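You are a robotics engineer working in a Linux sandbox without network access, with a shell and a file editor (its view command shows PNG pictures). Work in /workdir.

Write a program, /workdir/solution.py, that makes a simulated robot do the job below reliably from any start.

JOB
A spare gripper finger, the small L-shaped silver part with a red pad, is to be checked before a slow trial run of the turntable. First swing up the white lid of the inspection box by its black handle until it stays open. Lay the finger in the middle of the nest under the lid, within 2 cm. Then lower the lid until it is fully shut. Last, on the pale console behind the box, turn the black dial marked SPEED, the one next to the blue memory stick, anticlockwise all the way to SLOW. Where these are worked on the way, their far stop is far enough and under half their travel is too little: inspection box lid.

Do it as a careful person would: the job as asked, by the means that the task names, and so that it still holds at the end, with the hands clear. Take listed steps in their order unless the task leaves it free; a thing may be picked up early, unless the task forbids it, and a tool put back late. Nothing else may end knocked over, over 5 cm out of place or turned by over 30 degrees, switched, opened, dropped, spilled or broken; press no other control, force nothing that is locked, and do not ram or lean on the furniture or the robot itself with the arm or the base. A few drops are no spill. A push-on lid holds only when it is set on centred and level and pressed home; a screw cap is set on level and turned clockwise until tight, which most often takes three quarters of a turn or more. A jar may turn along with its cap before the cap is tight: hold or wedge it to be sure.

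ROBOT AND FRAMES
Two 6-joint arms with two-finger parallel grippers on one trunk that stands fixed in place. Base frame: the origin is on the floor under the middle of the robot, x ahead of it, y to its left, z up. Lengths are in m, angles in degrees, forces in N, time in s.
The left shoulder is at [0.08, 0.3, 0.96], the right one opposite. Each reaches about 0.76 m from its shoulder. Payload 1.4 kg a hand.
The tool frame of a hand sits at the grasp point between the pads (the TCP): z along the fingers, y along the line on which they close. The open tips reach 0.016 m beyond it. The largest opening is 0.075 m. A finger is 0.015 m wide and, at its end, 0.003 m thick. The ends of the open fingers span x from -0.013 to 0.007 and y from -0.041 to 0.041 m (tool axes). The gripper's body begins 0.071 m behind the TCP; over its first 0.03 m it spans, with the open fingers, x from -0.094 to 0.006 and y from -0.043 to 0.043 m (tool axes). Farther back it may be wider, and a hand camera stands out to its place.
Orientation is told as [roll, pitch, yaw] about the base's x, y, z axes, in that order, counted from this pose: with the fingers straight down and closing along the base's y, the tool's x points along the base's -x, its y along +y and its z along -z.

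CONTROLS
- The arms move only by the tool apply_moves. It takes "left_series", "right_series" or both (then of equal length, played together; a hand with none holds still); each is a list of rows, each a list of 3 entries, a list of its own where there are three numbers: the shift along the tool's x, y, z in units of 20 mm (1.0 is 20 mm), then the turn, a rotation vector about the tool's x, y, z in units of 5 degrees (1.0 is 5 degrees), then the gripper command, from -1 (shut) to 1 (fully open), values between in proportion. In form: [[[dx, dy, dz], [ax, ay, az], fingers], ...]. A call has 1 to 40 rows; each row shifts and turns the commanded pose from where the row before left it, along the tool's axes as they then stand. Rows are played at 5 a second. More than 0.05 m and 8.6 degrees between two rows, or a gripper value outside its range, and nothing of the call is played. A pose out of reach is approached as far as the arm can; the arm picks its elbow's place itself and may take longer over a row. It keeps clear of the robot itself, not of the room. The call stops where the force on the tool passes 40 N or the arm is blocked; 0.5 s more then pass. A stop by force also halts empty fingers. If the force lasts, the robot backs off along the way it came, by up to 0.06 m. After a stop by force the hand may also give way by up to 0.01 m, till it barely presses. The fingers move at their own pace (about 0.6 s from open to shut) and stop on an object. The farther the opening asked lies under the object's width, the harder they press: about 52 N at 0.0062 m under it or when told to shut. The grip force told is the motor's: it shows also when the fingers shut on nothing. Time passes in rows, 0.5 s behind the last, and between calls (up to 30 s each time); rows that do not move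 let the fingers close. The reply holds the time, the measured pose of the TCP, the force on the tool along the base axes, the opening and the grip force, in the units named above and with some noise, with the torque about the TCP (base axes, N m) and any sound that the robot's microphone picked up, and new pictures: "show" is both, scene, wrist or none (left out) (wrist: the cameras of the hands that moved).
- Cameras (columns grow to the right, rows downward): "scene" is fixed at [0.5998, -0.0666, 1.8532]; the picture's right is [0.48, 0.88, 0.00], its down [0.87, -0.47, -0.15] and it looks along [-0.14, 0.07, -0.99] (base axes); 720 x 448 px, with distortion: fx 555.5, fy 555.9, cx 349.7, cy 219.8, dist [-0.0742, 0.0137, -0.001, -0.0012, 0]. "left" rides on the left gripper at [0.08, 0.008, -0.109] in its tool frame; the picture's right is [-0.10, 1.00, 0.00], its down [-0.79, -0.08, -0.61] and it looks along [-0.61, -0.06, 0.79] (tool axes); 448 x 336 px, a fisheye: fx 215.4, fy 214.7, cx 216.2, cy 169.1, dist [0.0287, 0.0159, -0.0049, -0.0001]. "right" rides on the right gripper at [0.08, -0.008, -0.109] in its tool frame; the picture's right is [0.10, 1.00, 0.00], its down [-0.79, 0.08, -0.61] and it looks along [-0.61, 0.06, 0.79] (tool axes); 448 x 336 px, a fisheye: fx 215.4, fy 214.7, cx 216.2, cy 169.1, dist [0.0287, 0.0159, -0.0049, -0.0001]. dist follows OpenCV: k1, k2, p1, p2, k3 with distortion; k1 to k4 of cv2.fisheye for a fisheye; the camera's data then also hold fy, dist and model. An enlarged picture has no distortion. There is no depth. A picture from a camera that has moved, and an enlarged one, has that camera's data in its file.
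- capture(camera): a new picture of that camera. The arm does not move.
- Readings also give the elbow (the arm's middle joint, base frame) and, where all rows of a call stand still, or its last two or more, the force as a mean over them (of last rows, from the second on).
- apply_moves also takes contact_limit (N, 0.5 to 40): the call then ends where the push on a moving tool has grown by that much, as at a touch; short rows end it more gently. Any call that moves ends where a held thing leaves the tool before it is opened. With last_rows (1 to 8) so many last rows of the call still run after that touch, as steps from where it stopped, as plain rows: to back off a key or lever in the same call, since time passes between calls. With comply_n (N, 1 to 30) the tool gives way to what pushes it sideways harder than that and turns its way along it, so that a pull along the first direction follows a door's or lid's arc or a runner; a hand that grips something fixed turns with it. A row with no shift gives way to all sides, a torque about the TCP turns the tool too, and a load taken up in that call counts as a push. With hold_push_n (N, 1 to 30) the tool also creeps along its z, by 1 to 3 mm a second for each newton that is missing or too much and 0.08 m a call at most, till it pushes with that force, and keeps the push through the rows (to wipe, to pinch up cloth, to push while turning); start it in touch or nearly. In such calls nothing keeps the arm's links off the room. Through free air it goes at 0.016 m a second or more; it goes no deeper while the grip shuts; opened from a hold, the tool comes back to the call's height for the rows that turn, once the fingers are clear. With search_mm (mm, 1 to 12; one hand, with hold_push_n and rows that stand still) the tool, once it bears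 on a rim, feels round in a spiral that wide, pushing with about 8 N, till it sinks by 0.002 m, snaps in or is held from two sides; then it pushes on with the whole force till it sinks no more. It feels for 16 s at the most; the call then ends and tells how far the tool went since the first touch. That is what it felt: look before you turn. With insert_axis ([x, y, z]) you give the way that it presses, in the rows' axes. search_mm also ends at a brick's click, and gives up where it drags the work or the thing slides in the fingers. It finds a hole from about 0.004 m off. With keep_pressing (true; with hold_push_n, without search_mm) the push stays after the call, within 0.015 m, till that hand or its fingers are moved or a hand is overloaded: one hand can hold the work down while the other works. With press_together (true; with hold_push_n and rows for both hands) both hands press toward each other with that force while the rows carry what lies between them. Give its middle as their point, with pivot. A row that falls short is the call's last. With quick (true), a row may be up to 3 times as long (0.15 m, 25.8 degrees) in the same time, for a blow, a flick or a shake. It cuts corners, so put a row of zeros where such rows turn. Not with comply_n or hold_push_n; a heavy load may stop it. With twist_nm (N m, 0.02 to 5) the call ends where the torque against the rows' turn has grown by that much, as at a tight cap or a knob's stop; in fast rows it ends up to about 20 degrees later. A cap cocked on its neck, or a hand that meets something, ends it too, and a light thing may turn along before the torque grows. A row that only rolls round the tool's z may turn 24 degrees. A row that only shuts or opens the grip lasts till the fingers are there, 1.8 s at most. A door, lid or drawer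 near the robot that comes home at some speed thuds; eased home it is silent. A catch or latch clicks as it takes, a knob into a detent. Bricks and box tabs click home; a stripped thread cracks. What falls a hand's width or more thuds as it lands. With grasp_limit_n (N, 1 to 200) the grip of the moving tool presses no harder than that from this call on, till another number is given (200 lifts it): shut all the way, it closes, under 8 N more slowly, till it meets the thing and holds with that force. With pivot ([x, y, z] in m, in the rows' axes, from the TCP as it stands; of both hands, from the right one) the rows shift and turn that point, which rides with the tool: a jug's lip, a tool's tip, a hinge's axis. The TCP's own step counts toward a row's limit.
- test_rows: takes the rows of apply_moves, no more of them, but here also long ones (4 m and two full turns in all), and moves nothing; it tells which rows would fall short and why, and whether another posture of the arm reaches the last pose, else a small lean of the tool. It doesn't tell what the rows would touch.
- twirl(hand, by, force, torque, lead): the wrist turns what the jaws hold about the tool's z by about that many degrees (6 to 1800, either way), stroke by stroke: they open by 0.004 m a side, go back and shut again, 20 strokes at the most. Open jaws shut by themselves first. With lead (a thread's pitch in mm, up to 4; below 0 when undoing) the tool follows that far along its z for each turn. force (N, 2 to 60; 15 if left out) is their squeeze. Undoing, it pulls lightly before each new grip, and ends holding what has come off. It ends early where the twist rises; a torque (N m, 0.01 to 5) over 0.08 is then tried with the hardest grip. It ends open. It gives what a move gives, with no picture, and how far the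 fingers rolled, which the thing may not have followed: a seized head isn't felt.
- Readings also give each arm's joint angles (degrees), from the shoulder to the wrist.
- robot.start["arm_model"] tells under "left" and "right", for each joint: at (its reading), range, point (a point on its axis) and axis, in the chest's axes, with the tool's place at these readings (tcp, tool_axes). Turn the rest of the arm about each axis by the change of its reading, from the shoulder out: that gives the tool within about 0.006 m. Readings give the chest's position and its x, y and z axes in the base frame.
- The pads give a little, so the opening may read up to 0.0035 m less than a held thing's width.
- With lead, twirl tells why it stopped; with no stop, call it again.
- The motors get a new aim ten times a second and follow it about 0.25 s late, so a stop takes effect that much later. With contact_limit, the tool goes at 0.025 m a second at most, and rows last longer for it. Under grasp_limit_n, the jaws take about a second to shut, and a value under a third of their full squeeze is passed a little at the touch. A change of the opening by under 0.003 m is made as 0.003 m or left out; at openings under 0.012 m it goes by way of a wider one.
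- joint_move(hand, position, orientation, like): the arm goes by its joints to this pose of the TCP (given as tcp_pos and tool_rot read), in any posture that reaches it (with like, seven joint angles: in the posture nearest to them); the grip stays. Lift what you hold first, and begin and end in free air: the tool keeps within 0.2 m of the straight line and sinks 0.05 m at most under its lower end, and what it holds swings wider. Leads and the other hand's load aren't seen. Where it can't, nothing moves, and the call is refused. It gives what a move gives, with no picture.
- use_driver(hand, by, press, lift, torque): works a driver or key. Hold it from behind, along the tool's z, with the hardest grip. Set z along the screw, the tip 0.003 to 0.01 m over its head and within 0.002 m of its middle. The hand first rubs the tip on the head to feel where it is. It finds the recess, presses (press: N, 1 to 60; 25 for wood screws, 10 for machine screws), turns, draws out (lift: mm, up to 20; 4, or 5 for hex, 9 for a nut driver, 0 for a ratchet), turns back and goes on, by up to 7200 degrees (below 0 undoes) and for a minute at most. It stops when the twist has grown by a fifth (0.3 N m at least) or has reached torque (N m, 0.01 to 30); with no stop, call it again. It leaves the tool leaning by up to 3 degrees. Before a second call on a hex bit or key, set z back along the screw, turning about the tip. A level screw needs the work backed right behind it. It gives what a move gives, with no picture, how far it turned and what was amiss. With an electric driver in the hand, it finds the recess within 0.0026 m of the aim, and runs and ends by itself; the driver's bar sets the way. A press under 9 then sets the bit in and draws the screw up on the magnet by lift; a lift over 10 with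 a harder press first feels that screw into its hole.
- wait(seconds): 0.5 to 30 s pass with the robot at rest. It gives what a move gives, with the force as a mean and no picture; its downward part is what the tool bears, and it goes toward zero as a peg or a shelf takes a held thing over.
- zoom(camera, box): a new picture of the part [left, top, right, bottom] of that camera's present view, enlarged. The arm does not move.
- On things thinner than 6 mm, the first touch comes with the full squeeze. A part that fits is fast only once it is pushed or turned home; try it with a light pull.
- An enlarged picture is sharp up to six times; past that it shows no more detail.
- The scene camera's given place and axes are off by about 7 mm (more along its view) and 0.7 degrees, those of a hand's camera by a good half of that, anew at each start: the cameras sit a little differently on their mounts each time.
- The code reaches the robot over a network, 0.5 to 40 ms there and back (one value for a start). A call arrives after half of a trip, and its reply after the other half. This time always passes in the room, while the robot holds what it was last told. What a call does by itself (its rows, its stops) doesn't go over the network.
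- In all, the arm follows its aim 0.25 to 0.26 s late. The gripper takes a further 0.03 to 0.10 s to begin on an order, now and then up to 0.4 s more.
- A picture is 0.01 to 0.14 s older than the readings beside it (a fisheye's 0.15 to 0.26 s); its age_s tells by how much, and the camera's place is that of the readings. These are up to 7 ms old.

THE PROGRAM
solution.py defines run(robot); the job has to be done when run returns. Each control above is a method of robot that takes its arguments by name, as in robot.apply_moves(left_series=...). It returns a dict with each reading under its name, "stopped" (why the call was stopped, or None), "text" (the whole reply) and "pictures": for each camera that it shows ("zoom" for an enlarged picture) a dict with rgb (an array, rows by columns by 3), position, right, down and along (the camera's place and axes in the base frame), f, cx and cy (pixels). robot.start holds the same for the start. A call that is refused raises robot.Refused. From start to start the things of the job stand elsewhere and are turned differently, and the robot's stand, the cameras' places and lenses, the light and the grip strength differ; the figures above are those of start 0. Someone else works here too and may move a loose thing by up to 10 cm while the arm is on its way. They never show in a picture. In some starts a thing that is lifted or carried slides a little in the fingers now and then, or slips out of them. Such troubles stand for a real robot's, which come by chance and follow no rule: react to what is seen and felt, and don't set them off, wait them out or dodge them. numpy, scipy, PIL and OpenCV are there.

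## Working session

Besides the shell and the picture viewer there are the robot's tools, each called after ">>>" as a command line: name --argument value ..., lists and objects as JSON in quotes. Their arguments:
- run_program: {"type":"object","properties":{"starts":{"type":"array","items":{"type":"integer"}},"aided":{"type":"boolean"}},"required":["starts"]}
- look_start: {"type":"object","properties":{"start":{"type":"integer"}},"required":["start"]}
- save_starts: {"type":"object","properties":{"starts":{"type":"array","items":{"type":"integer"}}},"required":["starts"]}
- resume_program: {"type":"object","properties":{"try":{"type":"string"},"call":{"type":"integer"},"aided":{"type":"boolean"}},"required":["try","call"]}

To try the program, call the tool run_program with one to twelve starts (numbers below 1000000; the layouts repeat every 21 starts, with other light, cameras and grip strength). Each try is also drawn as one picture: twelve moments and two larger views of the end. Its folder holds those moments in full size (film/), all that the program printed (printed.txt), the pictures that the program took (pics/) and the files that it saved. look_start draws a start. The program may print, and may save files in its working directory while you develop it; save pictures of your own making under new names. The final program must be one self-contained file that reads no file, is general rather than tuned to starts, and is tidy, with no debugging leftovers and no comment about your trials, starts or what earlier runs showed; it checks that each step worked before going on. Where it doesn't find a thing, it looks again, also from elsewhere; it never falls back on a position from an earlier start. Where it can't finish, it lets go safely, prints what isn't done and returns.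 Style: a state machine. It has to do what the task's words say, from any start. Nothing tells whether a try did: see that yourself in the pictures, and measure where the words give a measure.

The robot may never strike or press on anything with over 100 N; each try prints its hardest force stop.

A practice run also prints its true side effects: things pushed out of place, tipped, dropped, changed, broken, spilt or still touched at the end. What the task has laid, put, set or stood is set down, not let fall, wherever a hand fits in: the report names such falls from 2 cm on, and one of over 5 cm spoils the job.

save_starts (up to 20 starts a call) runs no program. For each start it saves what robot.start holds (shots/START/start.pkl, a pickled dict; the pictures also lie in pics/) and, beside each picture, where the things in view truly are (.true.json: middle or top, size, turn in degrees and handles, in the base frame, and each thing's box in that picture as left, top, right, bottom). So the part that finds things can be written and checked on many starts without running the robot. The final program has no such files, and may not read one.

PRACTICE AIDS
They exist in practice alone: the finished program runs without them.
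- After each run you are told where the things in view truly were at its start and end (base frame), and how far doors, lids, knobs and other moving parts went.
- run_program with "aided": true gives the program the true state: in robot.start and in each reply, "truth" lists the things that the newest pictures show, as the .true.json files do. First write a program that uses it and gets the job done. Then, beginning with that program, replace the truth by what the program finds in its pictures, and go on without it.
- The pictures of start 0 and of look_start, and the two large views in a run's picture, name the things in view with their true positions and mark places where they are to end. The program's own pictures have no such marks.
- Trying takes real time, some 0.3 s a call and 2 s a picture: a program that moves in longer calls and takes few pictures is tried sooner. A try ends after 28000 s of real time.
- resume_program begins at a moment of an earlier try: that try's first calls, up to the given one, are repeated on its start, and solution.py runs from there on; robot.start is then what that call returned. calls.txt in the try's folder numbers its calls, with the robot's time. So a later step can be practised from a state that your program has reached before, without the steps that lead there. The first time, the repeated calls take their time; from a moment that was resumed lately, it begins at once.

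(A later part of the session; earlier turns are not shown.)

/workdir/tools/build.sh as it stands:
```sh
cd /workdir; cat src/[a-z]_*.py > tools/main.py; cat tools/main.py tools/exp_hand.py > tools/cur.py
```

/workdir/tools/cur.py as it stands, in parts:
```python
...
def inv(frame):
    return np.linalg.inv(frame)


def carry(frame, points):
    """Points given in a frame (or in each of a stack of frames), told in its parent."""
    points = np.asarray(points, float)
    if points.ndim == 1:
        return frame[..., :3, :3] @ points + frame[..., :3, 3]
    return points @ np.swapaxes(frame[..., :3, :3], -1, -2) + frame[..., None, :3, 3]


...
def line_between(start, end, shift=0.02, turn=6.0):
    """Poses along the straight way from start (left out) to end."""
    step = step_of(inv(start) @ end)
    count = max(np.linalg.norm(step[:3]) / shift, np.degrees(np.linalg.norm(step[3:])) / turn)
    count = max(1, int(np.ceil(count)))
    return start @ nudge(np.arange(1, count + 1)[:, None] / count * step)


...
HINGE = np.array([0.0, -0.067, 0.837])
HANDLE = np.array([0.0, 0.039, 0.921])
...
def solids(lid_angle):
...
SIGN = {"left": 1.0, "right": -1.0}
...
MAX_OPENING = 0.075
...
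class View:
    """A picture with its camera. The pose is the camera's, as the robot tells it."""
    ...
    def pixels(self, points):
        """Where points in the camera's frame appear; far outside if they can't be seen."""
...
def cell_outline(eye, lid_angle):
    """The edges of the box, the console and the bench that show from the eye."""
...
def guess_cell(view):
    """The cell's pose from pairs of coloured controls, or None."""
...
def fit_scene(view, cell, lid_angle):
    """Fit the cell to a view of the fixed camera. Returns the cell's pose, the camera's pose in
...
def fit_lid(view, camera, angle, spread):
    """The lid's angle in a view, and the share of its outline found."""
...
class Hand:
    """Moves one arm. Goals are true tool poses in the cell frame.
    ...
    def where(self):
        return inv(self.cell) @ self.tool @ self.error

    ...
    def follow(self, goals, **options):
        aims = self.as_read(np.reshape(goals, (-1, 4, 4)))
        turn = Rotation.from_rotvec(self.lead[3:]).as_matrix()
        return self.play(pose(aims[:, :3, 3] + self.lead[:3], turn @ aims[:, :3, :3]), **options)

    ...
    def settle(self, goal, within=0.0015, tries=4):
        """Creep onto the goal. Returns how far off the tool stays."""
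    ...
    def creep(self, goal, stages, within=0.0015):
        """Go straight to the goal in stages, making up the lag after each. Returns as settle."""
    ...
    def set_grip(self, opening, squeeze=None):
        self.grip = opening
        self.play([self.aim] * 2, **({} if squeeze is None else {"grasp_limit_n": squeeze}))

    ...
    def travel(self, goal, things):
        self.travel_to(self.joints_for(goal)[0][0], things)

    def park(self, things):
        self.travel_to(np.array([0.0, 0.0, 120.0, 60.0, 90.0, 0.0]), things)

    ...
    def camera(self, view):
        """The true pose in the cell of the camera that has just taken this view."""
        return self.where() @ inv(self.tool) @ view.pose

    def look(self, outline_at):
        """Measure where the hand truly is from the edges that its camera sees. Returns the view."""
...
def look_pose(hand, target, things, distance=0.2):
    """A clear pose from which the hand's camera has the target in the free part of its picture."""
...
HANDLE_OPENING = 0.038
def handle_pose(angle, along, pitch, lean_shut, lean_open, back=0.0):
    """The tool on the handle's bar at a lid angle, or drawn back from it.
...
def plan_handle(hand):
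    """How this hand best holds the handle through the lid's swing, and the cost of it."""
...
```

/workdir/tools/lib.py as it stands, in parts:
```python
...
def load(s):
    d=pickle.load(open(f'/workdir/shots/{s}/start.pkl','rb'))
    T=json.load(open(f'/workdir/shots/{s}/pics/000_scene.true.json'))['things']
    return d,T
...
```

```bash
cd /workdir && cat src/f_hand.py src/g_plans.py tools/exp_hand.py
```

```text
# ---------------------------------------------------------------- one hand


class Trouble(Exception):
    """A step did not go as it should."""


class Hand:
    """Moves one arm. Goals are true tool poses in the cell frame.

    The readings are off by a little, which the hand's camera measures: the true tool pose is
    inv(cell) @ tool @ error. The soft joints trail the aim, which is made up for by a lead."""

    def __init__(self, robot, side):
        self.robot, self.side = robot, side
        self.note(robot.start)
        self.aim, self.lead, self.grip = self.tool, np.zeros(6), MAX_OPENING
        self.cell, self.error, self.looks = None, np.eye(4), 0
        self.mount, self.mount_share = np.eye(4), 0.25

    def note(self, reply):
        self.tool = pose(reply[f"{self.side}_tcp_pos"], rot("xyz", reply[f"{self.side}_tool_rot"]) @ DOWN)
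        self.opening = reply[f"{self.side}_opening"]
        self.force = np.array(reply[f"{self.side}_ft_force"])
        self.reply = reply

    def where(self):
        return inv(self.cell) @ self.tool @ self.error

    def as_read(self, goals):
        return self.cell @ goals @ inv(self.error)

    def joints_for(self, goals):
        return solve_joints(self.side, self.as_read(goals))

    def gaps(self, joints, things, opening=None, spare_jaws=()):
        return clearance(self.side, joints, self.grip if opening is None else opening, self.cell, things, spare_jaws)

    def play(self, aims, **options):
        """Send aims in the base frame as rows. Returns why the arm stopped short, or None."""
        rows = []
        for aim in aims:
            for between in line_between(self.aim, aim, 0.04, 8.0):
                step, self.aim = step_of(inv(self.aim) @ between), between
                rows.append([(step[:3] / 0.02).tolist(), (np.degrees(step[3:]) / 5).tolist(),
                             2 * self.grip / MAX_OPENING - 1])
        for first in range(0, len(rows), 40):
            reply = self.robot.apply_moves(**{f"{self.side}_series": rows[first:first + 40]}, **options)
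            self.note(reply)
            if reply["stopped"]:
                self.aim, self.lead = self.tool, np.zeros(6)
                return reply["stopped"]
        return None

    def follow(self, goals, **options):
        aims = self.as_read(np.reshape(goals, (-1, 4, 4)))
        turn = Rotation.from_rotvec(self.lead[3:]).as_matrix()
        return self.play(pose(aims[:, :3, 3] + self.lead[:3], turn @ aims[:, :3, :3]), **options)

    def lag(self, goal):
        """The shift and turn, in base axes, that are still missing to the goal."""
        aim = self.as_read(goal)
        return np.r_[aim[:3, 3] - self.tool[:3, 3], Rotation.from_matrix(aim[:3, :3] @ self.tool[:3, :3].T).as_rotvec()]

    def add_lead(self, goal):
        limit = np.r_[[0.022] * 3, [0.06] * 3]
        self.lead = np.clip(self.lead + self.lag(goal), -limit, limit)

    def settle(self, goal, within=0.0015, tries=4):
        """Creep onto the goal. Returns how far off the tool stays."""
        for _ in range(tries):
            if np.linalg.norm(self.lag(goal)[:3]) < within:
                break
            self.add_lead(goal)
            if self.follow(goal):
                break
        return np.linalg.norm(self.lag(goal)[:3])

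    def creep(self, goal, stages, within=0.0015):
        """Go straight to the goal in stages, making up the lag after each. Returns as settle."""
        start = self.where()
        for stage in range(1, stages + 1):
            between = start @ nudge(step_of(inv(start) @ goal) * stage / stages)
            if self.follow(line_between(self.where(), between, 0.008, 4.0)):
                return np.linalg.norm(self.lag(goal)[:3])
            if stage < stages:
                self.add_lead(between)
        return self.settle(goal, within)

    def set_grip(self, opening, squeeze=None):
        self.grip = opening
        self.play([self.aim] * 2, **({} if squeeze is None else {"grasp_limit_n": squeeze}))

    def route_to(self, goal, things):
        """Joint angles along a clear way to the goal's joint angles."""
        start, random = solve_joints(self.side, self.tool)[0][0], np.random.default_rng(0)
        low, high = np.maximum(JOINT_LOW + 2, [-180, -20, 20, -180, -180, -180]), JOINT_HIGH - 2

        def spread_out(stops, step):
            legs = [np.linspace(a, b, 2 + int(np.abs((b - a) * [1.6, 1.6, 1.2, 1, 1, 0.8]).max() / step))[1:]
                    for a, b in zip(stops, stops[1:])]
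            return np.vstack(legs)

        def judge(vias):
            way = spread_out([start, *vias, goal], 5.0)
            gaps = self.gaps(way, things)
            return 0.02 * len(way) + (np.maximum(0.03 - gaps, 0) ** 2).sum() / 0.015**2, gaps.min(), vias

        straight = np.linspace(start, goal, 4)[1:3]
        best = judge(straight)
        if best[1] < 0.025:
            for lift, bend, near in product((6, 14, 24), (0, 15, 30), (0.0, 1.0)):
                vias = np.array([start, goal]) * near + straight * (1 - near) + [0, -lift - bend / 2, bend, -bend / 2, 0, 0]
                best = min(best, judge(np.clip(vias, low, high)), key=lambda way: way[0])
            for width in np.geomspace(14, 3, 60):
                vias = np.clip(best[2] + width * random.standard_normal((2, 6)) * [0.5, 0.5, 1, 1, 1, 1], low, high)
                best = min(best, judge(vias), key=lambda way: way[0])
        if best[1] < min(0.004, self.gaps([start, goal], things).min() - 0.002):
            raise Trouble(f"no clear way for the {self.side} arm")
        return spread_out([start, *best[2], goal], 5.0)

    def travel_to(self, joints, things):
        self.lead = np.zeros(6)
        stopped = self.play(link_frames(self.side, self.route_to(joints, things))[3])
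        if stopped:
            raise Trouble(f"the {self.side} arm was stopped on its way: {stopped}")

    def travel(self, goal, things):
        self.travel_to(self.joints_for(goal)[0][0], things)

    def park(self, things):
        self.travel_to(np.array([0.0, 0.0, 120.0, 60.0, 90.0, 0.0]), things)

    def view(self):
        """A picture of the hand's camera, taken at rest, with the hand itself masked."""
        self.note(self.robot.wait(seconds=0.5))
        view = View(self.robot.capture(camera=self.side)["pictures"][self.side])
        in_tool = inv(self.tool) @ view.pose
        if self.opening > MAX_OPENING - 0.001:
            steps, share, _ = fit_outline(view, lambda eye: jaw_outline(), lambda steps: inv(in_tool @ nudge(steps)),
                                          [0.0025] * 3 + [0.005] * 3, (2.5, 1.5), 200)
            if share > self.mount_share:
                self.mount, self.mount_share = nudge(steps), share
        view.pose = view.pose @ self.mount
        mask_own_hand(view, self.tool, self.opening)
        return view

    def camera(self, view):
        """The true pose in the cell of the camera that has just taken this view."""
        return self.where() @ inv(self.tool) @ view.pose

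    def look(self, outline_at):
        """Measure where the hand truly is from the edges that its camera sees. Returns the view."""
        view = self.view()
        from_tool = inv(view.pose) @ self.tool

        def frames_of(steps):
            return from_tool @ inv(self.tool @ self.error @ nudge(steps[:, :6])) @ self.cell @ flat_nudge(steps[:, 6:])

        spread = ([0.003] * 3 + [0.018] * 3 + [0.002, 0.002, 0.004] if self.looks
                  else [0.003] * 3 + [0.025, 0.025, 0.07] + [0.010, 0.010, 0.012])
        steps, share, _ = fit_outline(view, outline_at, frames_of, spread, tries=900)
        print('   look', self.side, (steps[:3]*1000).round(1), np.degrees(steps[3:6]).round(1), (steps[6:8]*1000).round(1), 'share %.2f mount %.2f' % (share, self.mount_share))  # DEBUG
        if share < 0.25:
            raise Trouble(f"the {self.side} camera does not make out the box and the console")
        self.error, self.cell = self.error @ nudge(steps[:6]), self.cell @ flat_nudge(steps[None, 6:])[0]
        self.looks += 1
        return view

    def choose(self, paths, costs, stages, wanted_gap=0.012):
        """The cheapest of some paths (paths, stages, 4, 4) that is in reach and clear.

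        Each stage is (solids, opening, solids that the jaws may touch). Returns index and cost."""
        joints, spare = self.joints_for(paths)
        joints, spare = joints.reshape(len(paths), -1, 6), spare.reshape(len(paths), -1).min(axis=1)
        costs = np.where(spare > 0.003, costs + (np.maximum(0.02 - spare, 0) / 0.011) ** 2, np.inf)
        best = (None, np.inf)
        order = np.argsort(costs)[:np.isfinite(costs).sum()]
        for first in range(0, min(len(order), 3000), 150):
            some = order[first:first + 150]
            if costs[some[0]] >= best[1]:
                break
            gap = np.min([self.gaps(joints[some, k], *stage) for k, stage in enumerate(stages)], axis=0)
            total = np.where(gap > 0, costs[some] + (2 * np.maximum(1 - gap / wanted_gap, 0)) ** 2, np.inf)
            if total.min() < best[1]:
                best = (some[total.argmin()], total.min())
        return best


# ---------------------------------------------------------------- choosing poses


def grid(*ranges):
    """All combinations of the values, as one column vector for each range."""
    return np.array(list(product(*ranges)), float).T[:, :, None]


def look_pose(hand, target, things, distance=0.2):
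    """A clear pose from which the hand's camera has the target in the free part of its picture."""
    heading, pitch, roll, above, reach = grid(range(-90, 91, 15), (5, 20, 35, 50), (-60, -30, 0, 30, 60),
                                              (12, 20, 28), (0.85, 1.0, 1.2))
    axes = rot("z", heading) @ rot("y", -pitch) @ DOWN @ rot("z", roll)
    sight = axes @ rot("y", above - 37.6) @ [0, 0, 1]
    goals = pose(target - reach * distance * sight - axes @ [0.08, 0, -0.109], axes)
    costs = (4 * (1 + sight[:, 2]) + (np.abs(above - 20) / 16 + np.abs(roll) / 120 + 2 * np.abs(reach - 1))[:, 0]
             + np.abs(hand.joints_for(goals)[0][:, 4] - 90) / 60)
    index, _ = hand.choose(goals[:, None], costs, [(things, MAX_OPENING, ())], 0.045)
    if index is None:
        raise Trouble(f"the {hand.side} hand has no place to look from")
    return goals[index]


HANDLE_OPENING = 0.038


def handle_pose(angle, along, pitch, lean_shut, lean_open, back=0.0):
    """The tool on the handle's bar at a lid angle, or drawn back from it.

    The jaws' plane holds the bar. The tool is pitched along it, and leans about it from one angle
    at the shut lid to another at the open lid."""
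    lean = rot("x", -(lean_shut + (lean_open - lean_shut) * angle / LID_TRAVEL))
    on_bar = carry(lid_frame(angle), HANDLE + along * np.array([1.0, 0.0, 0.0]))
    return pose(on_bar + lean @ [-0.4 * back, 0.0, back - 0.003], lean @ rot("y", -pitch) @ DOWN)


def plan_handle(hand):
    """How this hand best holds the handle through the lid's swing, and the cost of it."""
    holds = grid((-0.022, -0.008), range(15, 80, 5), range(-30, 51, 10), range(-60, -19, 10))
    along, pitch, lean_shut, lean_open = holds
    steps = [(0, 0.05), (0, 0), (30, 0), (60, 0), (LID_TRAVEL, 0), (LID_TRAVEL, 0.05)]
    paths = np.stack([handle_pose(angle, *holds, back) for angle, back in steps], axis=1)
    costs = pitch / 30 + np.abs(lean_shut - 30) / 50 + np.abs(lean_open + 45) / 40 - 15 * along
    stages = [(solids(angle), HANDLE_OPENING if angle in (0, LID_TRAVEL) else 0.01, ("handle",)) for angle, _ in steps]
    index, cost = hand.choose(paths, costs[:, 0], stages, 0.010)
    return (None if index is None else holds[:, index]), cost


import pickle
def read_pose(r,side): return pose(r[side+'_tcp_pos'],rot('xyz',r[side+'_tool_rot'])@DOWN)
def tool_at(p,az,tilt,roll): return pose(p,rot('z',az)@rot('y',-tilt)@DOWN@rot('z',roll))
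class XHand:
    def __init__(s,robot,side):
        s.robot=robot;s.side=side;s.r=robot.start;s.cmd=read_pose(s.r,side);s.g=1.0
    def play(s,path,**kw):
        rows=[]
        for T in path:
            st=step_of(inv(s.cmd)@T);s.cmd=T
            rows.append([(st[:3]/0.02).tolist(),(np.degrees(st[3:])/5).tolist(),s.g])
        for i in range(0,len(rows),40):
            s.r=s.robot.apply_moves(**{s.side+'_series':rows[i:i+40]},**kw)
        return s.r
    def go(s,T,step=0.03,turn=7.0,**kw): return s.play(line_between(s.cmd,T,step,turn),**kw)
    def now(s): return read_pose(s.r,s.side)
    def log(s,tag=''):
        N=s.now()
        print(tag,'t',s.r.get('clock'),'err',((N[:3,3]-s.cmd[:3,3])*1000).round(1),np.degrees(step_of(N@inv(s.cmd))[3:]).round(1),'F',s.r[s.side+'_ft_force'],'open',s.r[s.side+'_opening'],s.r['stopped'] or '')
def szoom(robot,X,h):
    v=View(robot.start['pictures']['scene']);cx,cy=v.pixels(carry(inv(v.pose),X))
    w=h*1.6;cx=np.clip(cx,w,720-w);cy=np.clip(cy,h,448-h)
    return robot.zoom(camera='scene',box=[int(cx-w),int(cy-h),int(cx+w),int(cy+h)])['pictures']['zoom']
def true_cell(things):
    l=[t for t in things if t['name']=='inspection box lid'][0]
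    return pose([l['pivot'][0],l['pivot'][1],0],rot('z',np.round(np.degrees(np.arctan2(l['axis'][1],l['axis'][0])))))@pose([0,0.067,0])
```

View /workdir/start0/pics/000_scene.png

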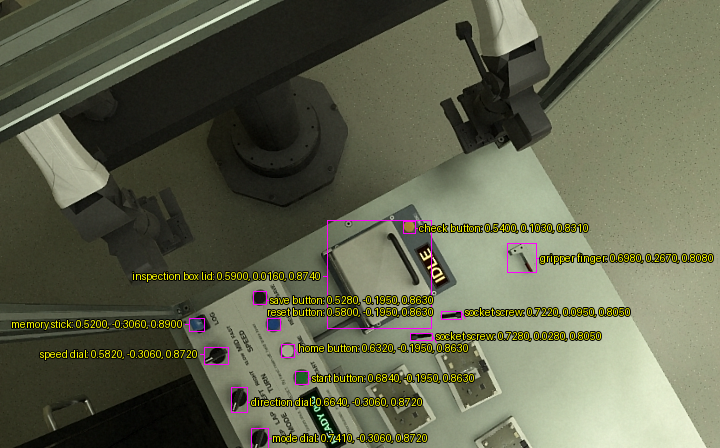

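```bash
cd /workdir && cat tools/t7.py tools/t9.py tools/t12.py tools/t13.py tools/lib.py; ls runs runs/* | head -80
```

```text
import sys;sys.path.insert(0,'/workdir/tools')
from cur import *
import time
from PIL import Image
def overlay(view,outline,frame,scale=1,col=(255,0,0)):
    im=cv2.resize((255*(view.rgb/255.)**0.7).astype(np.uint8),None,fx=scale,fy=scale,interpolation=cv2.INTER_CUBIC)
    px=view.pixels(carry(frame,outline[:,:3]));ok=view.sees(px)
    for u in px[ok]: cv2.circle(im,tuple(np.rint((u+.5)*scale-.5).astype(int).tolist()),0 if scale<2 else 1,col,-1)
    return im
if __name__=='__main__':
  cell=pose([0.59,0.066,0]);res={}
  for s in (4,8):
    out=pickle.load(open(f'/workdir/runs/009_start{s}/out.pkl','rb'));ims=[];res[s]=[]
    for o in out:
        v=View(o['w']);T=read_pose(o['r'],o['side']);mask_own_hand(v,T,0.075)
        t=time.time()
        fo=lambda X: inv(v.pose)@T@inv(nudge(X))@inv(T)@cell
        x,share,cov=fit_outline(v,lambda eye:cell_outline(eye,0),fo,[.008]*3+[.05]*3)
        F=fo(x[None])[0]
        Tt=T@nudge(x)
        print(s,o['side'],'d',((Tt-T)[:3,3]*1000).round(1),'r',np.degrees(x[3:]).round(1),'share %.2f'%share,'sd',(np.sqrt(np.diag(cov))[:3]*1000).round(1),'%.1fs'%(time.time()-t))
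        ims.append(overlay(v,cell_outline(inv(F)[:3,3],0),F));res[s].append((o['side'],o['r'][o['side']+'_joint angles'],T,Tt,share,cov,o['cmd']))
    if s==4: Image.fromarray(np.vstack([np.hstack(ims[k:k+3]) for k in (0,3,15)])).save('/workdir/view/a.png')
  pickle.dump(res,open('/workdir/tools/err.pkl','wb'))
import sys;sys.path.insert(0,'/workdir/tools')
from cur import *
np.set_printoptions(suppress=True,linewidth=200)
CELLS={'a':pose([.59,.016,0]),'b':pose([.59,.066,0]),'c':pose([.59,.116,0]),'d':pose([.64,.066,0]),'e':pose([.64,.116,0]),'f':pose([.37,.535,0],rot('z',45))}
if __name__=='__main__':
  A=np.linspace(0,95,5)
  for n,cell in CELLS.items():
    for side in SIGN:
        P=np.array(list(product((-0.025,-0.01,0.005),range(10,80,5),range(-30,61,10),range(-60,1,10),(-15,0,15))),float)
        slack=np.full(len(P),9.);Q=[]
        for a in A:
            lam=P[:,2]+(P[:,3]-P[:,2])*a/95
            R=rot('x',-lam[:,None])@rot('z',P[:,4:5])@rot('y',-P[:,1:2])@DOWN
            p=carry(lid_frame(a),HANDLE+P[:,:1]*[1,0,0])
            q,s=solve_joints(side,cell@pose(p,R));slack=np.minimum(slack,s);Q.append(q)
        ok=np.where(slack>0.012)[0];gap=np.full(len(ok),9.)
        if not len(ok): print(n,side,'none');continue
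        for a,q in zip(A,Q):
            S=solids(a);S={k:S[k] for k in('bench','lid','handle','console','base','stick','right post','left post','buttons')}
            gap=np.minimum(gap,clearance(side,q[ok],0.03,cell,S,('handle',)))
        Pk=P[ok]
        cost=Pk[:,1]/30+np.abs(Pk[:,2]-40)/40+np.abs(Pk[:,3]+40)/40+np.abs(Pk[:,4])/15+np.maximum(0,0.012-gap)*300
        for i in np.argsort(cost)[:2]: print(n,side,len(ok),Pk[i],'gap %.3f slack %.3f cost %.2f'%(gap[i],slack[ok][i],cost[i]))
import sys;sys.path.insert(0,'/workdir/tools')
from cur import *
import json,time
np.set_printoptions(suppress=True,linewidth=200)
for s in range(int(sys.argv[1]),int(sys.argv[2])):
    d=pickle.load(open(f'/workdir/shots/{s}/start.pkl','rb'));T=json.load(open(f'/workdir/shots/{s}/pics/000_scene.true.json'))['things']
    C=true_cell(T);v=View(d['pictures']['scene']);t=time.time()
    g=guess_cell(v)
    if g is None: print(s,'none');continue
    cell,cam,sh=fit_scene(v,g,0.0);e=step_of(inv(C)@cell)
    ft=carry(inv(C),[t for t in T if t['name']=='gripper finger'][0]['centre'])
    pl=red_places(v,cam);dd=[np.linalg.norm(p-ft-FINGER_PAD) for p in pl]
    F,fs=search_finger(v,cam,pl[:6])
    print(s,(e[:2]*1000).round(0),np.degrees(e[5]).round(1),'%.2f'%sh,'red',len(pl),np.argmin(dd) if dd else None,'%.0f'%(min(dd+[1])*1000),'fin',None if F is None else ((F[:2,3]-ft[:2])*1000).round(1),'%.2f %.0fs'%(fs,time.time()-t))
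import sys;sys.path.insert(0,'/workdir/tools')
from cur import *
from t9 import CELLS
import time
class R: start=pickle.load(open('/workdir/shots/0/start.pkl','rb'))
for n,c in CELLS.items():
    for side in SIGN:
        h=Hand(R,side);h.cell=c;t=time.time();p,cost=plan_handle(h)
        if p is None: print(n,side,None);continue
        L=look_pose(h,np.array([0,0.0,0.86]),solids(0),0.24)
        w=h.route_to(h.joints_for(L)[0][0],solids(0))
        print(n,side,p.ravel(),round(cost,2),L[:3,3].round(3),h.joints_for(L)[0][0].round(0),len(w),h.gaps(w,solids(0)).min().round(3),round(time.time()-t,1))
import pickle,json,numpy as np,cv2
from scipy.spatial.transform import Rotation as Rot
from scipy.optimize import least_squares
def load(s):
    d=pickle.load(open(f'/workdir/shots/{s}/start.pkl','rb'))
    T=json.load(open(f'/workdir/shots/{s}/pics/000_scene.true.json'))['things']
    return d,T
def camR(p): 
    R=np.array([p['right'],p['down'],p['along']],float).T
    u,_,v=np.linalg.svd(R); return u@v
def project(p,R,t,X):
    d=(np.atleast_2d(X)-t)@R
    m=p.get('model')
    if m=='fisheye':
        r=np.hypot(d[:,0],d[:,1])+1e-12; th=np.arctan2(r,d[:,2]); k=p['dist']
        td=th*(1+k[0]*th**2+k[1]*th**4+k[2]*th**6+k[3]*th**8)
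        x=d[:,0]/r*td;y=d[:,1]/r*td
    else:
        x=d[:,0]/d[:,2];y=d[:,1]/d[:,2]
        if m=='radial':
            k=p['dist'];r2=x*x+y*y;g=1+k[0]*r2+k[1]*r2*r2+k[4]*r2**3
            x,y=x*g+2*k[2]*x*y+k[3]*(r2+2*x*x),y*g+k[2]*(r2+2*y*y)+2*k[3]*x*y
    return np.c_[p['f']*x+p['cx'],p.get('fy',p['f'])*y+p['cy']]
def rays(p,R,uv):
    uv=np.atleast_2d(np.array(uv,float));K=np.array([[p['f'],0,p['cx']],[0,p.get('fy',p['f']),p['cy']],[0,0,1]])
    m=p.get('model')
    if m=='fisheye': n=cv2.fisheye.undistortPoints(uv[None],K,np.array(p['dist'],float))[0]
    elif m=='radial': n=cv2.undistortPoints(uv[None],K,np.array(p['dist'],float))[:,0]
    else: n=np.c_[(uv[:,0]-p['cx'])/p['f'],(uv[:,1]-p['cy'])/p['f']]
    d=np.c_[n,np.ones(len(n))]@R.T
    return d/np.linalg.norm(d,axis=1)[:,None]
def cell(T):
    l=[t for t in T if t['name']=='inspection box lid'][0]
    yaw=np.round(np.degrees(np.arctan2(l['axis'][1],l['axis'][0])))
    Rz=Rot.from_euler('z',yaw,degrees=True).as_matrix()
    return Rz,np.array([l['centre'][0],l['centre'][1],0])
def calib(s):
    d,T=load(s);p=d['pictures']['scene'];R=camR(p);t=p['position']
    X=[];U=[]
    for th in T:
        b=th['box']
        if th['name'].endswith('button') or th['name']=='gripper finger':
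            X.append(th['centre']);U.append([(b[0]+b[2])/2,(b[1]+b[3])/2])
    X=np.array(X);U=np.array(U)
    def f(x):
        return np.r_[(project(p,Rot.from_rotvec(x[:3]).as_matrix()@R,t+x[3:],X)-U).ravel()/0.5,x[:3]/0.008,x[3:]/0.006]
    r=least_squares(f,np.zeros(6),loss='soft_l1');x=r.x
    R=Rot.from_rotvec(x[:3]).as_matrix()@R;t=t+x[3:]
    Rz,o=cell(T)
    return p,Rz.T@R,Rz.T@(t-o),x,np.abs(r.fun[:-6]).mean()*.5
def ortho(p,R,t,z,x0,x1,y0,y1,res):
    xs=x1-res*np.arange(round((x1-x0)/res));ys=y1-res*np.arange(round((y1-y0)/res))
    X=np.stack(np.broadcast_arrays(xs[:,None],ys[None,:],z),-1).reshape(-1,3)
    uv=project(p,R,t,X).astype(np.float32).reshape(len(xs),len(ys),2)
    return cv2.remap(p['rgb'],uv[...,0],uv[...,1],cv2.INTER_CUBIC)
runs:
002_start1
004_start14
004_start4
005_start4
006_start4
007_start14
007_start16
007_start18
008_start4
008_start8
009_start4
009_start8

runs/002_start1:
pics

runs/004_start14:
film
film.png
pics
printed.txt
solution.py

runs/004_start4:
film
film.png
pics
printed.txt
solution.py

runs/005_start4:
calls.txt
film
film.png
pics
printed.txt
solution.py
zooms.pkl

runs/006_start4:
calls.txt
film
film.png
out.pkl
pics
printed.txt
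solution.py

runs/007_start14:
calls.txt
film
film.png
out.pkl
pics
printed.txt
solution.py

runs/007_start16:
calls.txt
film
film.png
out.pkl
pics
printed.txt
solution.py

runs/007_start18:
calls.txt
film
film.png
out.pkl
pics
printed.txt
solution.py

runs/008_start4:
film
film.png
pics
```

```bash
cd /workdir && cat > tools/e1.py <<'EOF'

def log(h,tag):
    W=h.where()
    print(tag,'t',h.reply.get('clock'),'at',(W[:3,3]*1000).round(1),'lead',(h.lead[:3]*1000).round(1),'F',h.force,'open',h.opening,'gf',h.reply[h.side+'_grasp_force'],h.reply['stopped'] or '', h.reply.get('sound',''))
def zoom_at(robot,scene,cam,X,size):
    c=scene.pixels(carry(inv(cam),X));h=max(38,size/2*scene.focal[0]/np.linalg.norm(X-cam[:3,3]));w=1.6*h
    cx=np.clip(c[0],w,720-w);cy=np.clip(c[1],h,448-h)
    return robot.zoom(camera='scene',box=[int(cx-w),int(cy-h),int(cx+w),int(cy+h)])['pictures']['zoom']
def run(robot):
    out={}
    v=View(robot.start['pictures']['scene']);cell,cam,share=fit_scene(v,guess_cell(v),0.0)
    hands={s:Hand(robot,s) for s in SIGN}
    for h in hands.values(): h.cell=cell
    plans={s:plan_handle(h) for s,h in hands.items()}
    h=hands[min(plans,key=lambda s:plans[s][1])]
    h.travel(look_pose(h,np.array([0,0.0,0.86]),solids(0),0.24),solids(0));log(h,'look')
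    h.look(lambda eye:cell_outline(eye,0))
    hold,cost=plan_handle(h);print(h.side,hold.ravel(),cost)
    hold=hold.ravel()
    h.grip=HANDLE_OPENING
    pre=handle_pose(0,*hold,0.05)
    h.travel(pre,solids(0));log(h,'pre')
    print(h.settle(pre,0.003));log(h,'pre')
    h.look(lambda eye:cell_outline(eye,0))
    print(h.creep(handle_pose(0,*hold),3));log(h,'at')
    h.look(lambda eye:cell_outline(eye,0))
    print(h.settle(handle_pose(0,*hold)));log(h,'at')
    h.set_grip(0.0,18);log(h,'grip');print(h.reply['text'])
    for a in range(0,100,20):
        h.follow([handle_pose(x,*hold) for x in np.arange(a+4,a+20.1,4)]);log(h,'swing %d'%(a+20))
        W=h.where()[:3,3]-HINGE;H=HANDLE-HINGE
        print('    angle %.1f radius %.1f'%(np.degrees(np.arctan2(W[2],W[1])-np.arctan2(H[2],H[1])),1000*(np.hypot(W[1],W[2])-np.hypot(H[1],H[2]))))
    print(h.reply['text'])
    h.set_grip(HANDLE_OPENING);log(h,'open')
    h.follow(line_between(handle_pose(95,*hold),handle_pose(95,*hold,0.06),0.01));log(h,'back')
    h.grip=MAX_OPENING
    h.park(solids(95));log(h,'park')
    out['scene']=robot.capture(camera='scene')['pictures']['scene'];out['cam']=cam;out['cell']=cell
    print(fit_lid(View(out['scene']),cam,90,10))
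    out['z1']=zoom_at(robot,v,cam,np.array([0,0,0.83]),0.12)
    out['z2']=zoom_at(robot,v,cam,np.array([0,0,0.83]),0.25)
    h=hands['left']
    h.travel(look_pose(h,np.array([0,0.0,0.83]),solids(95),0.2),solids(95));log(h,'look')
    vw=h.look(lambda eye:cell_outline(eye,95))
    out['w']=robot.capture(camera='left')['pictures']['left'];out['wcam']=h.camera(vw)
    out['wz']=robot.zoom(camera='left',box=[112,0,336,168])['pictures']['zoom']
    h.park(solids(95))
    pickle.dump(out,open('out.pkl','wb'))
EOF
sh tools/build.sh && cat tools/cur.py tools/e1.py > solution.py && timeout 20 python -c "import solution"
```

```text
(no output)
```

>>> run_program --starts '[4]'

```text
start 4: the program ran to its end; ended at 63 s after 37 calls; force stops 0; side effects: none; picture: runs/010_start4/film.png
truly, at the start (base frame, m): inspection box lid middle [0.59, 0.066, 0.874], turned to -0.0 degrees (shut 0.0, open 95.0); gripper finger middle [0.592, 0.317, 0.808], turned -90.0 degrees; speed dial middle [0.582, -0.256, 0.872], turned to 50.0 degrees (shut 0.0, open 100.0); check button middle [0.54, 0.153, 0.831], slid to -0.0 (shut 0.0, open 0.003); memory stick middle [0.52, -0.256, 0.89], turned -180.0 degrees; save button middle [0.528, -0.145, 0.863], slid to -0.0 (shut 0.0, open 0.003); reset button middle [0.58, -0.145, 0.863], slid to -0.0 (shut 0.0, open 0.003); direction dial middle [0.664, -0.256, 0.872], turned to 0.0 degrees (shut 0.0, open 90.0); home button middle [0.632, -0.145, 0.863], slid to -0.0 (shut 0.0, open 0.003); socket screw middle [0.722, 0.145, 0.805], turned 68.0 degrees; socket screw middle [0.728, 0.078, 0.805], turned -112.0 degrees; start button middle [0.684, -0.145, 0.863], slid to -0.0 (shut 0.0, open 0.003); mode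 dial middle [0.741, -0.256, 0.872], turned to 0.0 degrees (shut 0.0, open 90.0)
truly, at the end (base frame, m): inspection box lid middle [0.59, -0.042, 0.902], turned to 94.1 degrees (shut 0.0, open 95.0); gripper finger middle [0.592, 0.317, 0.808], turned -90.0 degrees; inspection box nest top [0.59, 0.063, 0.824], turned -180.0 degrees; speed dial middle [0.582, -0.256, 0.872], turned to 50.0 degrees (shut 0.0, open 100.0); memory stick middle [0.52, -0.256, 0.89], turned -180.0 degrees; save button middle [0.528, -0.145, 0.863], slid to -0.0 (shut 0.0, open 0.003); check button middle [0.54, 0.153, 0.831], slid to -0.0 (shut 0.0, open 0.003); reset button middle [0.58, -0.145, 0.863], slid to -0.0 (shut 0.0, open 0.003); home button middle [0.632, -0.145, 0.863], slid to -0.0 (shut 0.0, open 0.003); direction dial middle [0.664, -0.256, 0.872], turned to 0.0 degrees (shut 0.0, open 90.0); start button middle [0.684, -0.145, 0.863], slid to -0.0 (shut 0.0, open 0.003)
truly, parts that move: inspection box lid turns from 0 (shut) to 95 (open) degrees: -0 at the start, -0 to 94.1 on the way, 94.1 at the end; speed dial turns from 0 (shut) to 100 (open) degrees: 50 at the start, 50 to 50 on the way, 50 at the end; check button slides from 0 (shut) to 3 (open) mm: -0 at the start, -0 to -0 on the way, -0 at the end; save button slides from 0 (shut) to 3 (open) mm: -0 at the start, -0 to -0 on the way, -0 at the end; reset button slides from 0 (shut) to 3 (open) mm: -0 at the start, -0 to -0 on the way, -0 at the end; direction dial turns from 0 (shut) to 90 (open) degrees: 0 at the start, 0 to 0 on the way, 0 at the end; home button slides from 0 (shut) to 3 (open) mm: -0 at the start, -0 to -0 on the way, -0 at the end; start button slides from 0 (shut) to 3 (open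) mm: -0 at the start, -0 to -0 on the way, -0 at the end
93.3, 60.1, 89.7, -0.3]
left_elbow: [0.198, 0.3011, 1.1959]
right_tcp_pos: [0.5846, 0.1061, 0.924]
right_tool_rot: [7.6, -63.8, -7.3]
right_ft_force: [5.1, 4.9, -0.9]
right_mean force: [3.91, 3.99, -0.7]
right_wrist_torque: [0.03, -0.06, -0.06]
right_opening: 0.01
right_grasp_force: 22.7
right_joint angles: [45.4, 60.1, 0.0, 46.8, 17.3, 128.8, 26.8]
right_elbow: [0.2348, -0.1231, 1.0919]
right joints allow a turn about the tool's z of: [90.0, -140.0]
chest position: [-0.0002, -0.0001, 0.9601]
chest axes: [[1.0, 0.0, 0.0], [0.0, 1.0, 0.0], [0.0, 0.0, 1.0]]
swing 20 t 37.4 at [ -6.8  11.4 949.1] lead [ 1.5  1.8 15.1] F [11.   9.8 -0.7] open 0.01 gf 22.3  
    angle 16.6 radius 1.5
swing 40 t 38.9 at [ -6.2 -31.5 969.2] lead [ 1.5  1.8 15.1] F [ 7.9  5.9 -1.3] open 0.0097 gf 21.9  
    angle 36.6 radius 1.7
swing 60 t 40.5 at [ -6.6 -78.3 974.2] lead [ 1.5  1.8 15.1] F [ 8.6  6.1 -1.6] open 0.0097 gf 21.6  
    angle 56.3 radius 2.4
swing 80 t 42.0 at [  -7.3 -122.   964. ] lead [ 1.5  1.8 15.1] F [ 7.5  4.5 -1.2] open 0.0097 gf 21.8  
    angle 75.0 radius 3.2
swing 100 t 43.5 at [  -7.9 -159.8  939.9] lead [ 1.5  1.8 15.1] F [5.1 3.2 2.6] open 0.01 gf 22.0  
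    angle 93.7 radius 3.3
clock: 43.5
left_tcp_pos: [0.3965, 0.3012, 0.8855]
left_tool_rot: [-0.3, 0.0, 0.0]
left_ft_force: [-0.8, 0.4, 0.4]
left_wrist_torque: [0.02, 0.01, 0.02]
left_opening: 0.075
left_grasp_force: 0.0
left_joint angles: [-0.3, 26.6, 0.0, 93.3, 60.1, 89.7, -0.3]
left_elbow: [0.198, 0.3011, 1.1959]
right_tcp_pos: [0.5838, -0.0964, 0.9417]
right_tool_rot: [73.9, -28.3, -59.9]
right_ft_force: [5.1, 3.2, 2.6]
right_wrist_torque: [0.02, 0.5, 0.0]
right_opening: 0.01
right_grasp_force: 22.0
right_joint angles: [15.4, 29.4, 0.0, 116.3, -41.5, 83.3, 59.0]
right_elbow: [0.2039, -0.2599, 1.1899]
right joints allow a turn about the tool's z of: [60.0, -170.0]
chest position: [-0.0001, -0.0, 0.9601]
chest axes: [[1.0, 0.0, -0.0002], [0.0, 1.0, -0.0001], [0.0002, 0.0001, 1.0]]
open t 45.1 at [  -7.8 -159.   941.6] lead [ 1.5  1.8 15.1] F [-0.1  0.8 -0.2] open 0.0377 gf 0.0  
back t 47.0 at [ -28.8 -199.4  985.9] lead [ 1.5  1.8 15.1] F [ 6.   2.3 -1.4] open 0.0377 gf 0.0  
park t 53.5 at [-319.3 -367.9  910.5] lead [0. 0. 0.] F [-4.   1.1 -2.2] open 0.0747 gf 0.0  
(np.float64(93.77746058157149), np.float64(0.46128397500565105))
look t 57.3 at [-36.2  29.4 904.5] lead [0. 0. 0.] F [-2.2  1.3  0.9] open 0.075 gf 0.1  
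   look left [-1.1 -2.2 -2.5] [ 1.1 -0.1 -2.6] [-6.1  3.3] share 0.47 mount 0.41
```

```bash
cd /workdir && head -c 2500 runs/010_start4/printed.txt; ls runs/010_start4/pics; timeout 60 python - <<'EOF'
import pickle,cv2,numpy as np
from PIL import Image
o=pickle.load(open('runs/010_start4/out.pkl','rb'))
a=np.hstack([o['z1']['rgb'],o['z2']['rgb']])
wz=o['wz']['rgb'];print(wz.shape,{k:v for k,v in o['wz'].items() if k!='rgb'},{k:v for k,v in o['w'].items() if k!='rgb'})
w=cv2.resize(o['w']['rgb'],(720,540));wz=cv2.resize(wz,(720,540))
Image.fromarray(np.vstack([a,np.hstack([w,wz])])).save('view/a.png')
EOF
```

```text
look t 11.2 at [-56.2 -37.2 966.6] lead [0. 0. 0.] F [-10.6  -6.1  -3.8] open 0.075 gf 0.1  
   look right [-0.3 -0.8  0.8] [ 0.9 -1.1 -3.2] [-4.   5.9] share 0.39 mount 0.43
right [-8.0e-03  6.5e+01  0.0e+00 -5.0e+01] 3.018314278513661
pre t 17.6 at [-28.4  37.3 973.3] lead [0. 0. 0.] F [ -8.2 -10.3  -3.5] open 0.038 gf 0.2  
0.006765457494949896
pre t 20.5 at [-28.9  38.8 961.3] lead [-0.2 -0.5  1.4] F [ 5.5  6.5 -0.1] open 0.038 gf 0.1  
   look right [ 0.6 -0.   0.8] [ 0.2  0.3 -0.6] [-0.2  0. ] share 0.29 mount 0.43
0.0004696734480985098
at t 27.5 at [ -8.1  39.2 918.4] lead [  1.2  -2.  -10.3] F [-1.7 -1.8  0.9] open 0.038 gf 0.0  
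   look right [ 2.3  0.7 -0.3] [-0.3 -0.6  1.2] [ 0.6 -0.3] share 0.41 mount 0.43
0.001988813929571215
at t 33.1 at [ -7.5  39.1 919.9] lead [ 1.5  1.8 15.1] F [-5.1 -5.5 -2. ] open 0.038 gf 0.1  
grip t 35.9 at [ -7.3  40.2 921. ] lead [ 1.5  1.8 15.1] F [ 5.1  4.9 -0.9] open 0.01 gf 22.7  
clock: 35.9
left_tcp_pos: [0.3965, 0.3012, 0.8855]
left_tool_rot: [-0.3, 0.0, 0.0]
left_ft_force: [-0.2, 0.2, -1.0]
left_mean force: [0.03, 0.21, 0.1]
left_wrist_torque: [0.0, -0.02, 0.01]
left_opening: 0.075
left_grasp_force: 0.1
left_joint angles: [-0.3, 26.6, 0.0, 93.3, 60.1, 89.7, -0.3]
left_elbow: [0.198, 0.3011, 1.1959]
right_tcp_pos: [0.5846, 0.1061, 0.924]
right_tool_rot: [7.6, -63.8, -7.3]
right_ft_force: [5.1, 4.9, -0.9]
right_mean force: [3.91, 3.99, -0.7]
right_wrist_torque: [0.03, -0.06, -0.06]
right_opening: 0.01
right_grasp_force: 22.7
right_joint angles: [45.4, 60.1, 0.0, 46.8, 17.3, 128.8, 26.8]
right_elbow: [0.2348, -0.1231, 1.0919]
right joints allow a turn about the tool's z of: [90.0, -140.0]
chest position: [-0.0002, -0.0001, 0.9601]
chest axes: [[1.0, 0.0, 0.0], [0.0, 1.0, 0.0], [0.0, 0.0, 1.0]]
swing 20 t 37.4 at [ -6.8  11.4 949.1] lead [ 1.5  1.8 15.1] F [11.   9.8 -0.7] open 0.01 gf 22.3  
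    angle 16.6 radius 1.5
swing 40 t 38.9 at [ -6.2 -31.5 969.2] lead [ 1.5  1.8 15.1] F [ 7.9  5.9 -1.3] open 0.0097 gf 21.9  
    angle 36.6 radius 1.7
swing 60 t 40.5 at [ -6.6 -78.3 974.2] lead [ 1.5  1.8 15.1] F [ 8.6  6.1 -1.6] open 0.0097 gf 21.6  
    angle 56.3 radius 2.4
swing 80 t 42.0 at [  -7.3 -122.   964. ] lead [ 1.5  1.8 15.1] F [ 7.5  4.5 -1.2] open 0.0097 gf 21.8  
    angle 75.0 radius 3.2
swing 100 t 43.5 at [  -7.9 -159.8  939.9] lead [ 1.5  1.8 15.1] F [5.1 3.2 2.6] open 0.01 gf 22.0  
    angle 93.7 radius 3.3
clock: 43.5
left_tcp_pos: [0.3965, 0.3012, 0.8855]
left_tool_rot: [-0.3, 0.0, 0.0]
left_ft_000_left.json
000_left.png
000_right.json
000_right.png
000_scene.json
000_scene.png
004_right.json
004_right.png
012_right.json
012_right.png
018_right.json
018_right.png
036_scene.json
036_scene.png
037_zoom.json
037_zoom.png
038_zoom.json
038_zoom.png
041_left.json
041_left.png
042_left.json
042_left.png
044_zoom.json
044_zoom.png
(448, 448, 3) {'position': array([0.4455, 0.0522, 0.968 ]), 'right': array([-0.486 ,  0.7407, -0.464 ]), 'down': array([0.1999, 0.6109, 0.766 ]), 'along': array([ 0.8508,  0.2795, -0.4449]), 'f': 312.6, 'cx': 204.6, 'cy': 396.8, 'age_s': 0.18} {'position': array([0.4455, 0.0522, 0.968 ]), 'right': array([-0.486 ,  0.7407, -0.4639]), 'down': array([0.1999, 0.6109, 0.766 ]), 'along': array([ 0.8508,  0.2795, -0.4449]), 'f': 215.4, 'cx': 216.2, 'cy': 169.1, 'fy': 214.7, 'dist': array([ 0.0287,  0.0159, -0.0049, -0.0001]), 'model': 'fisheye', 'age_s': 0.197}
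```

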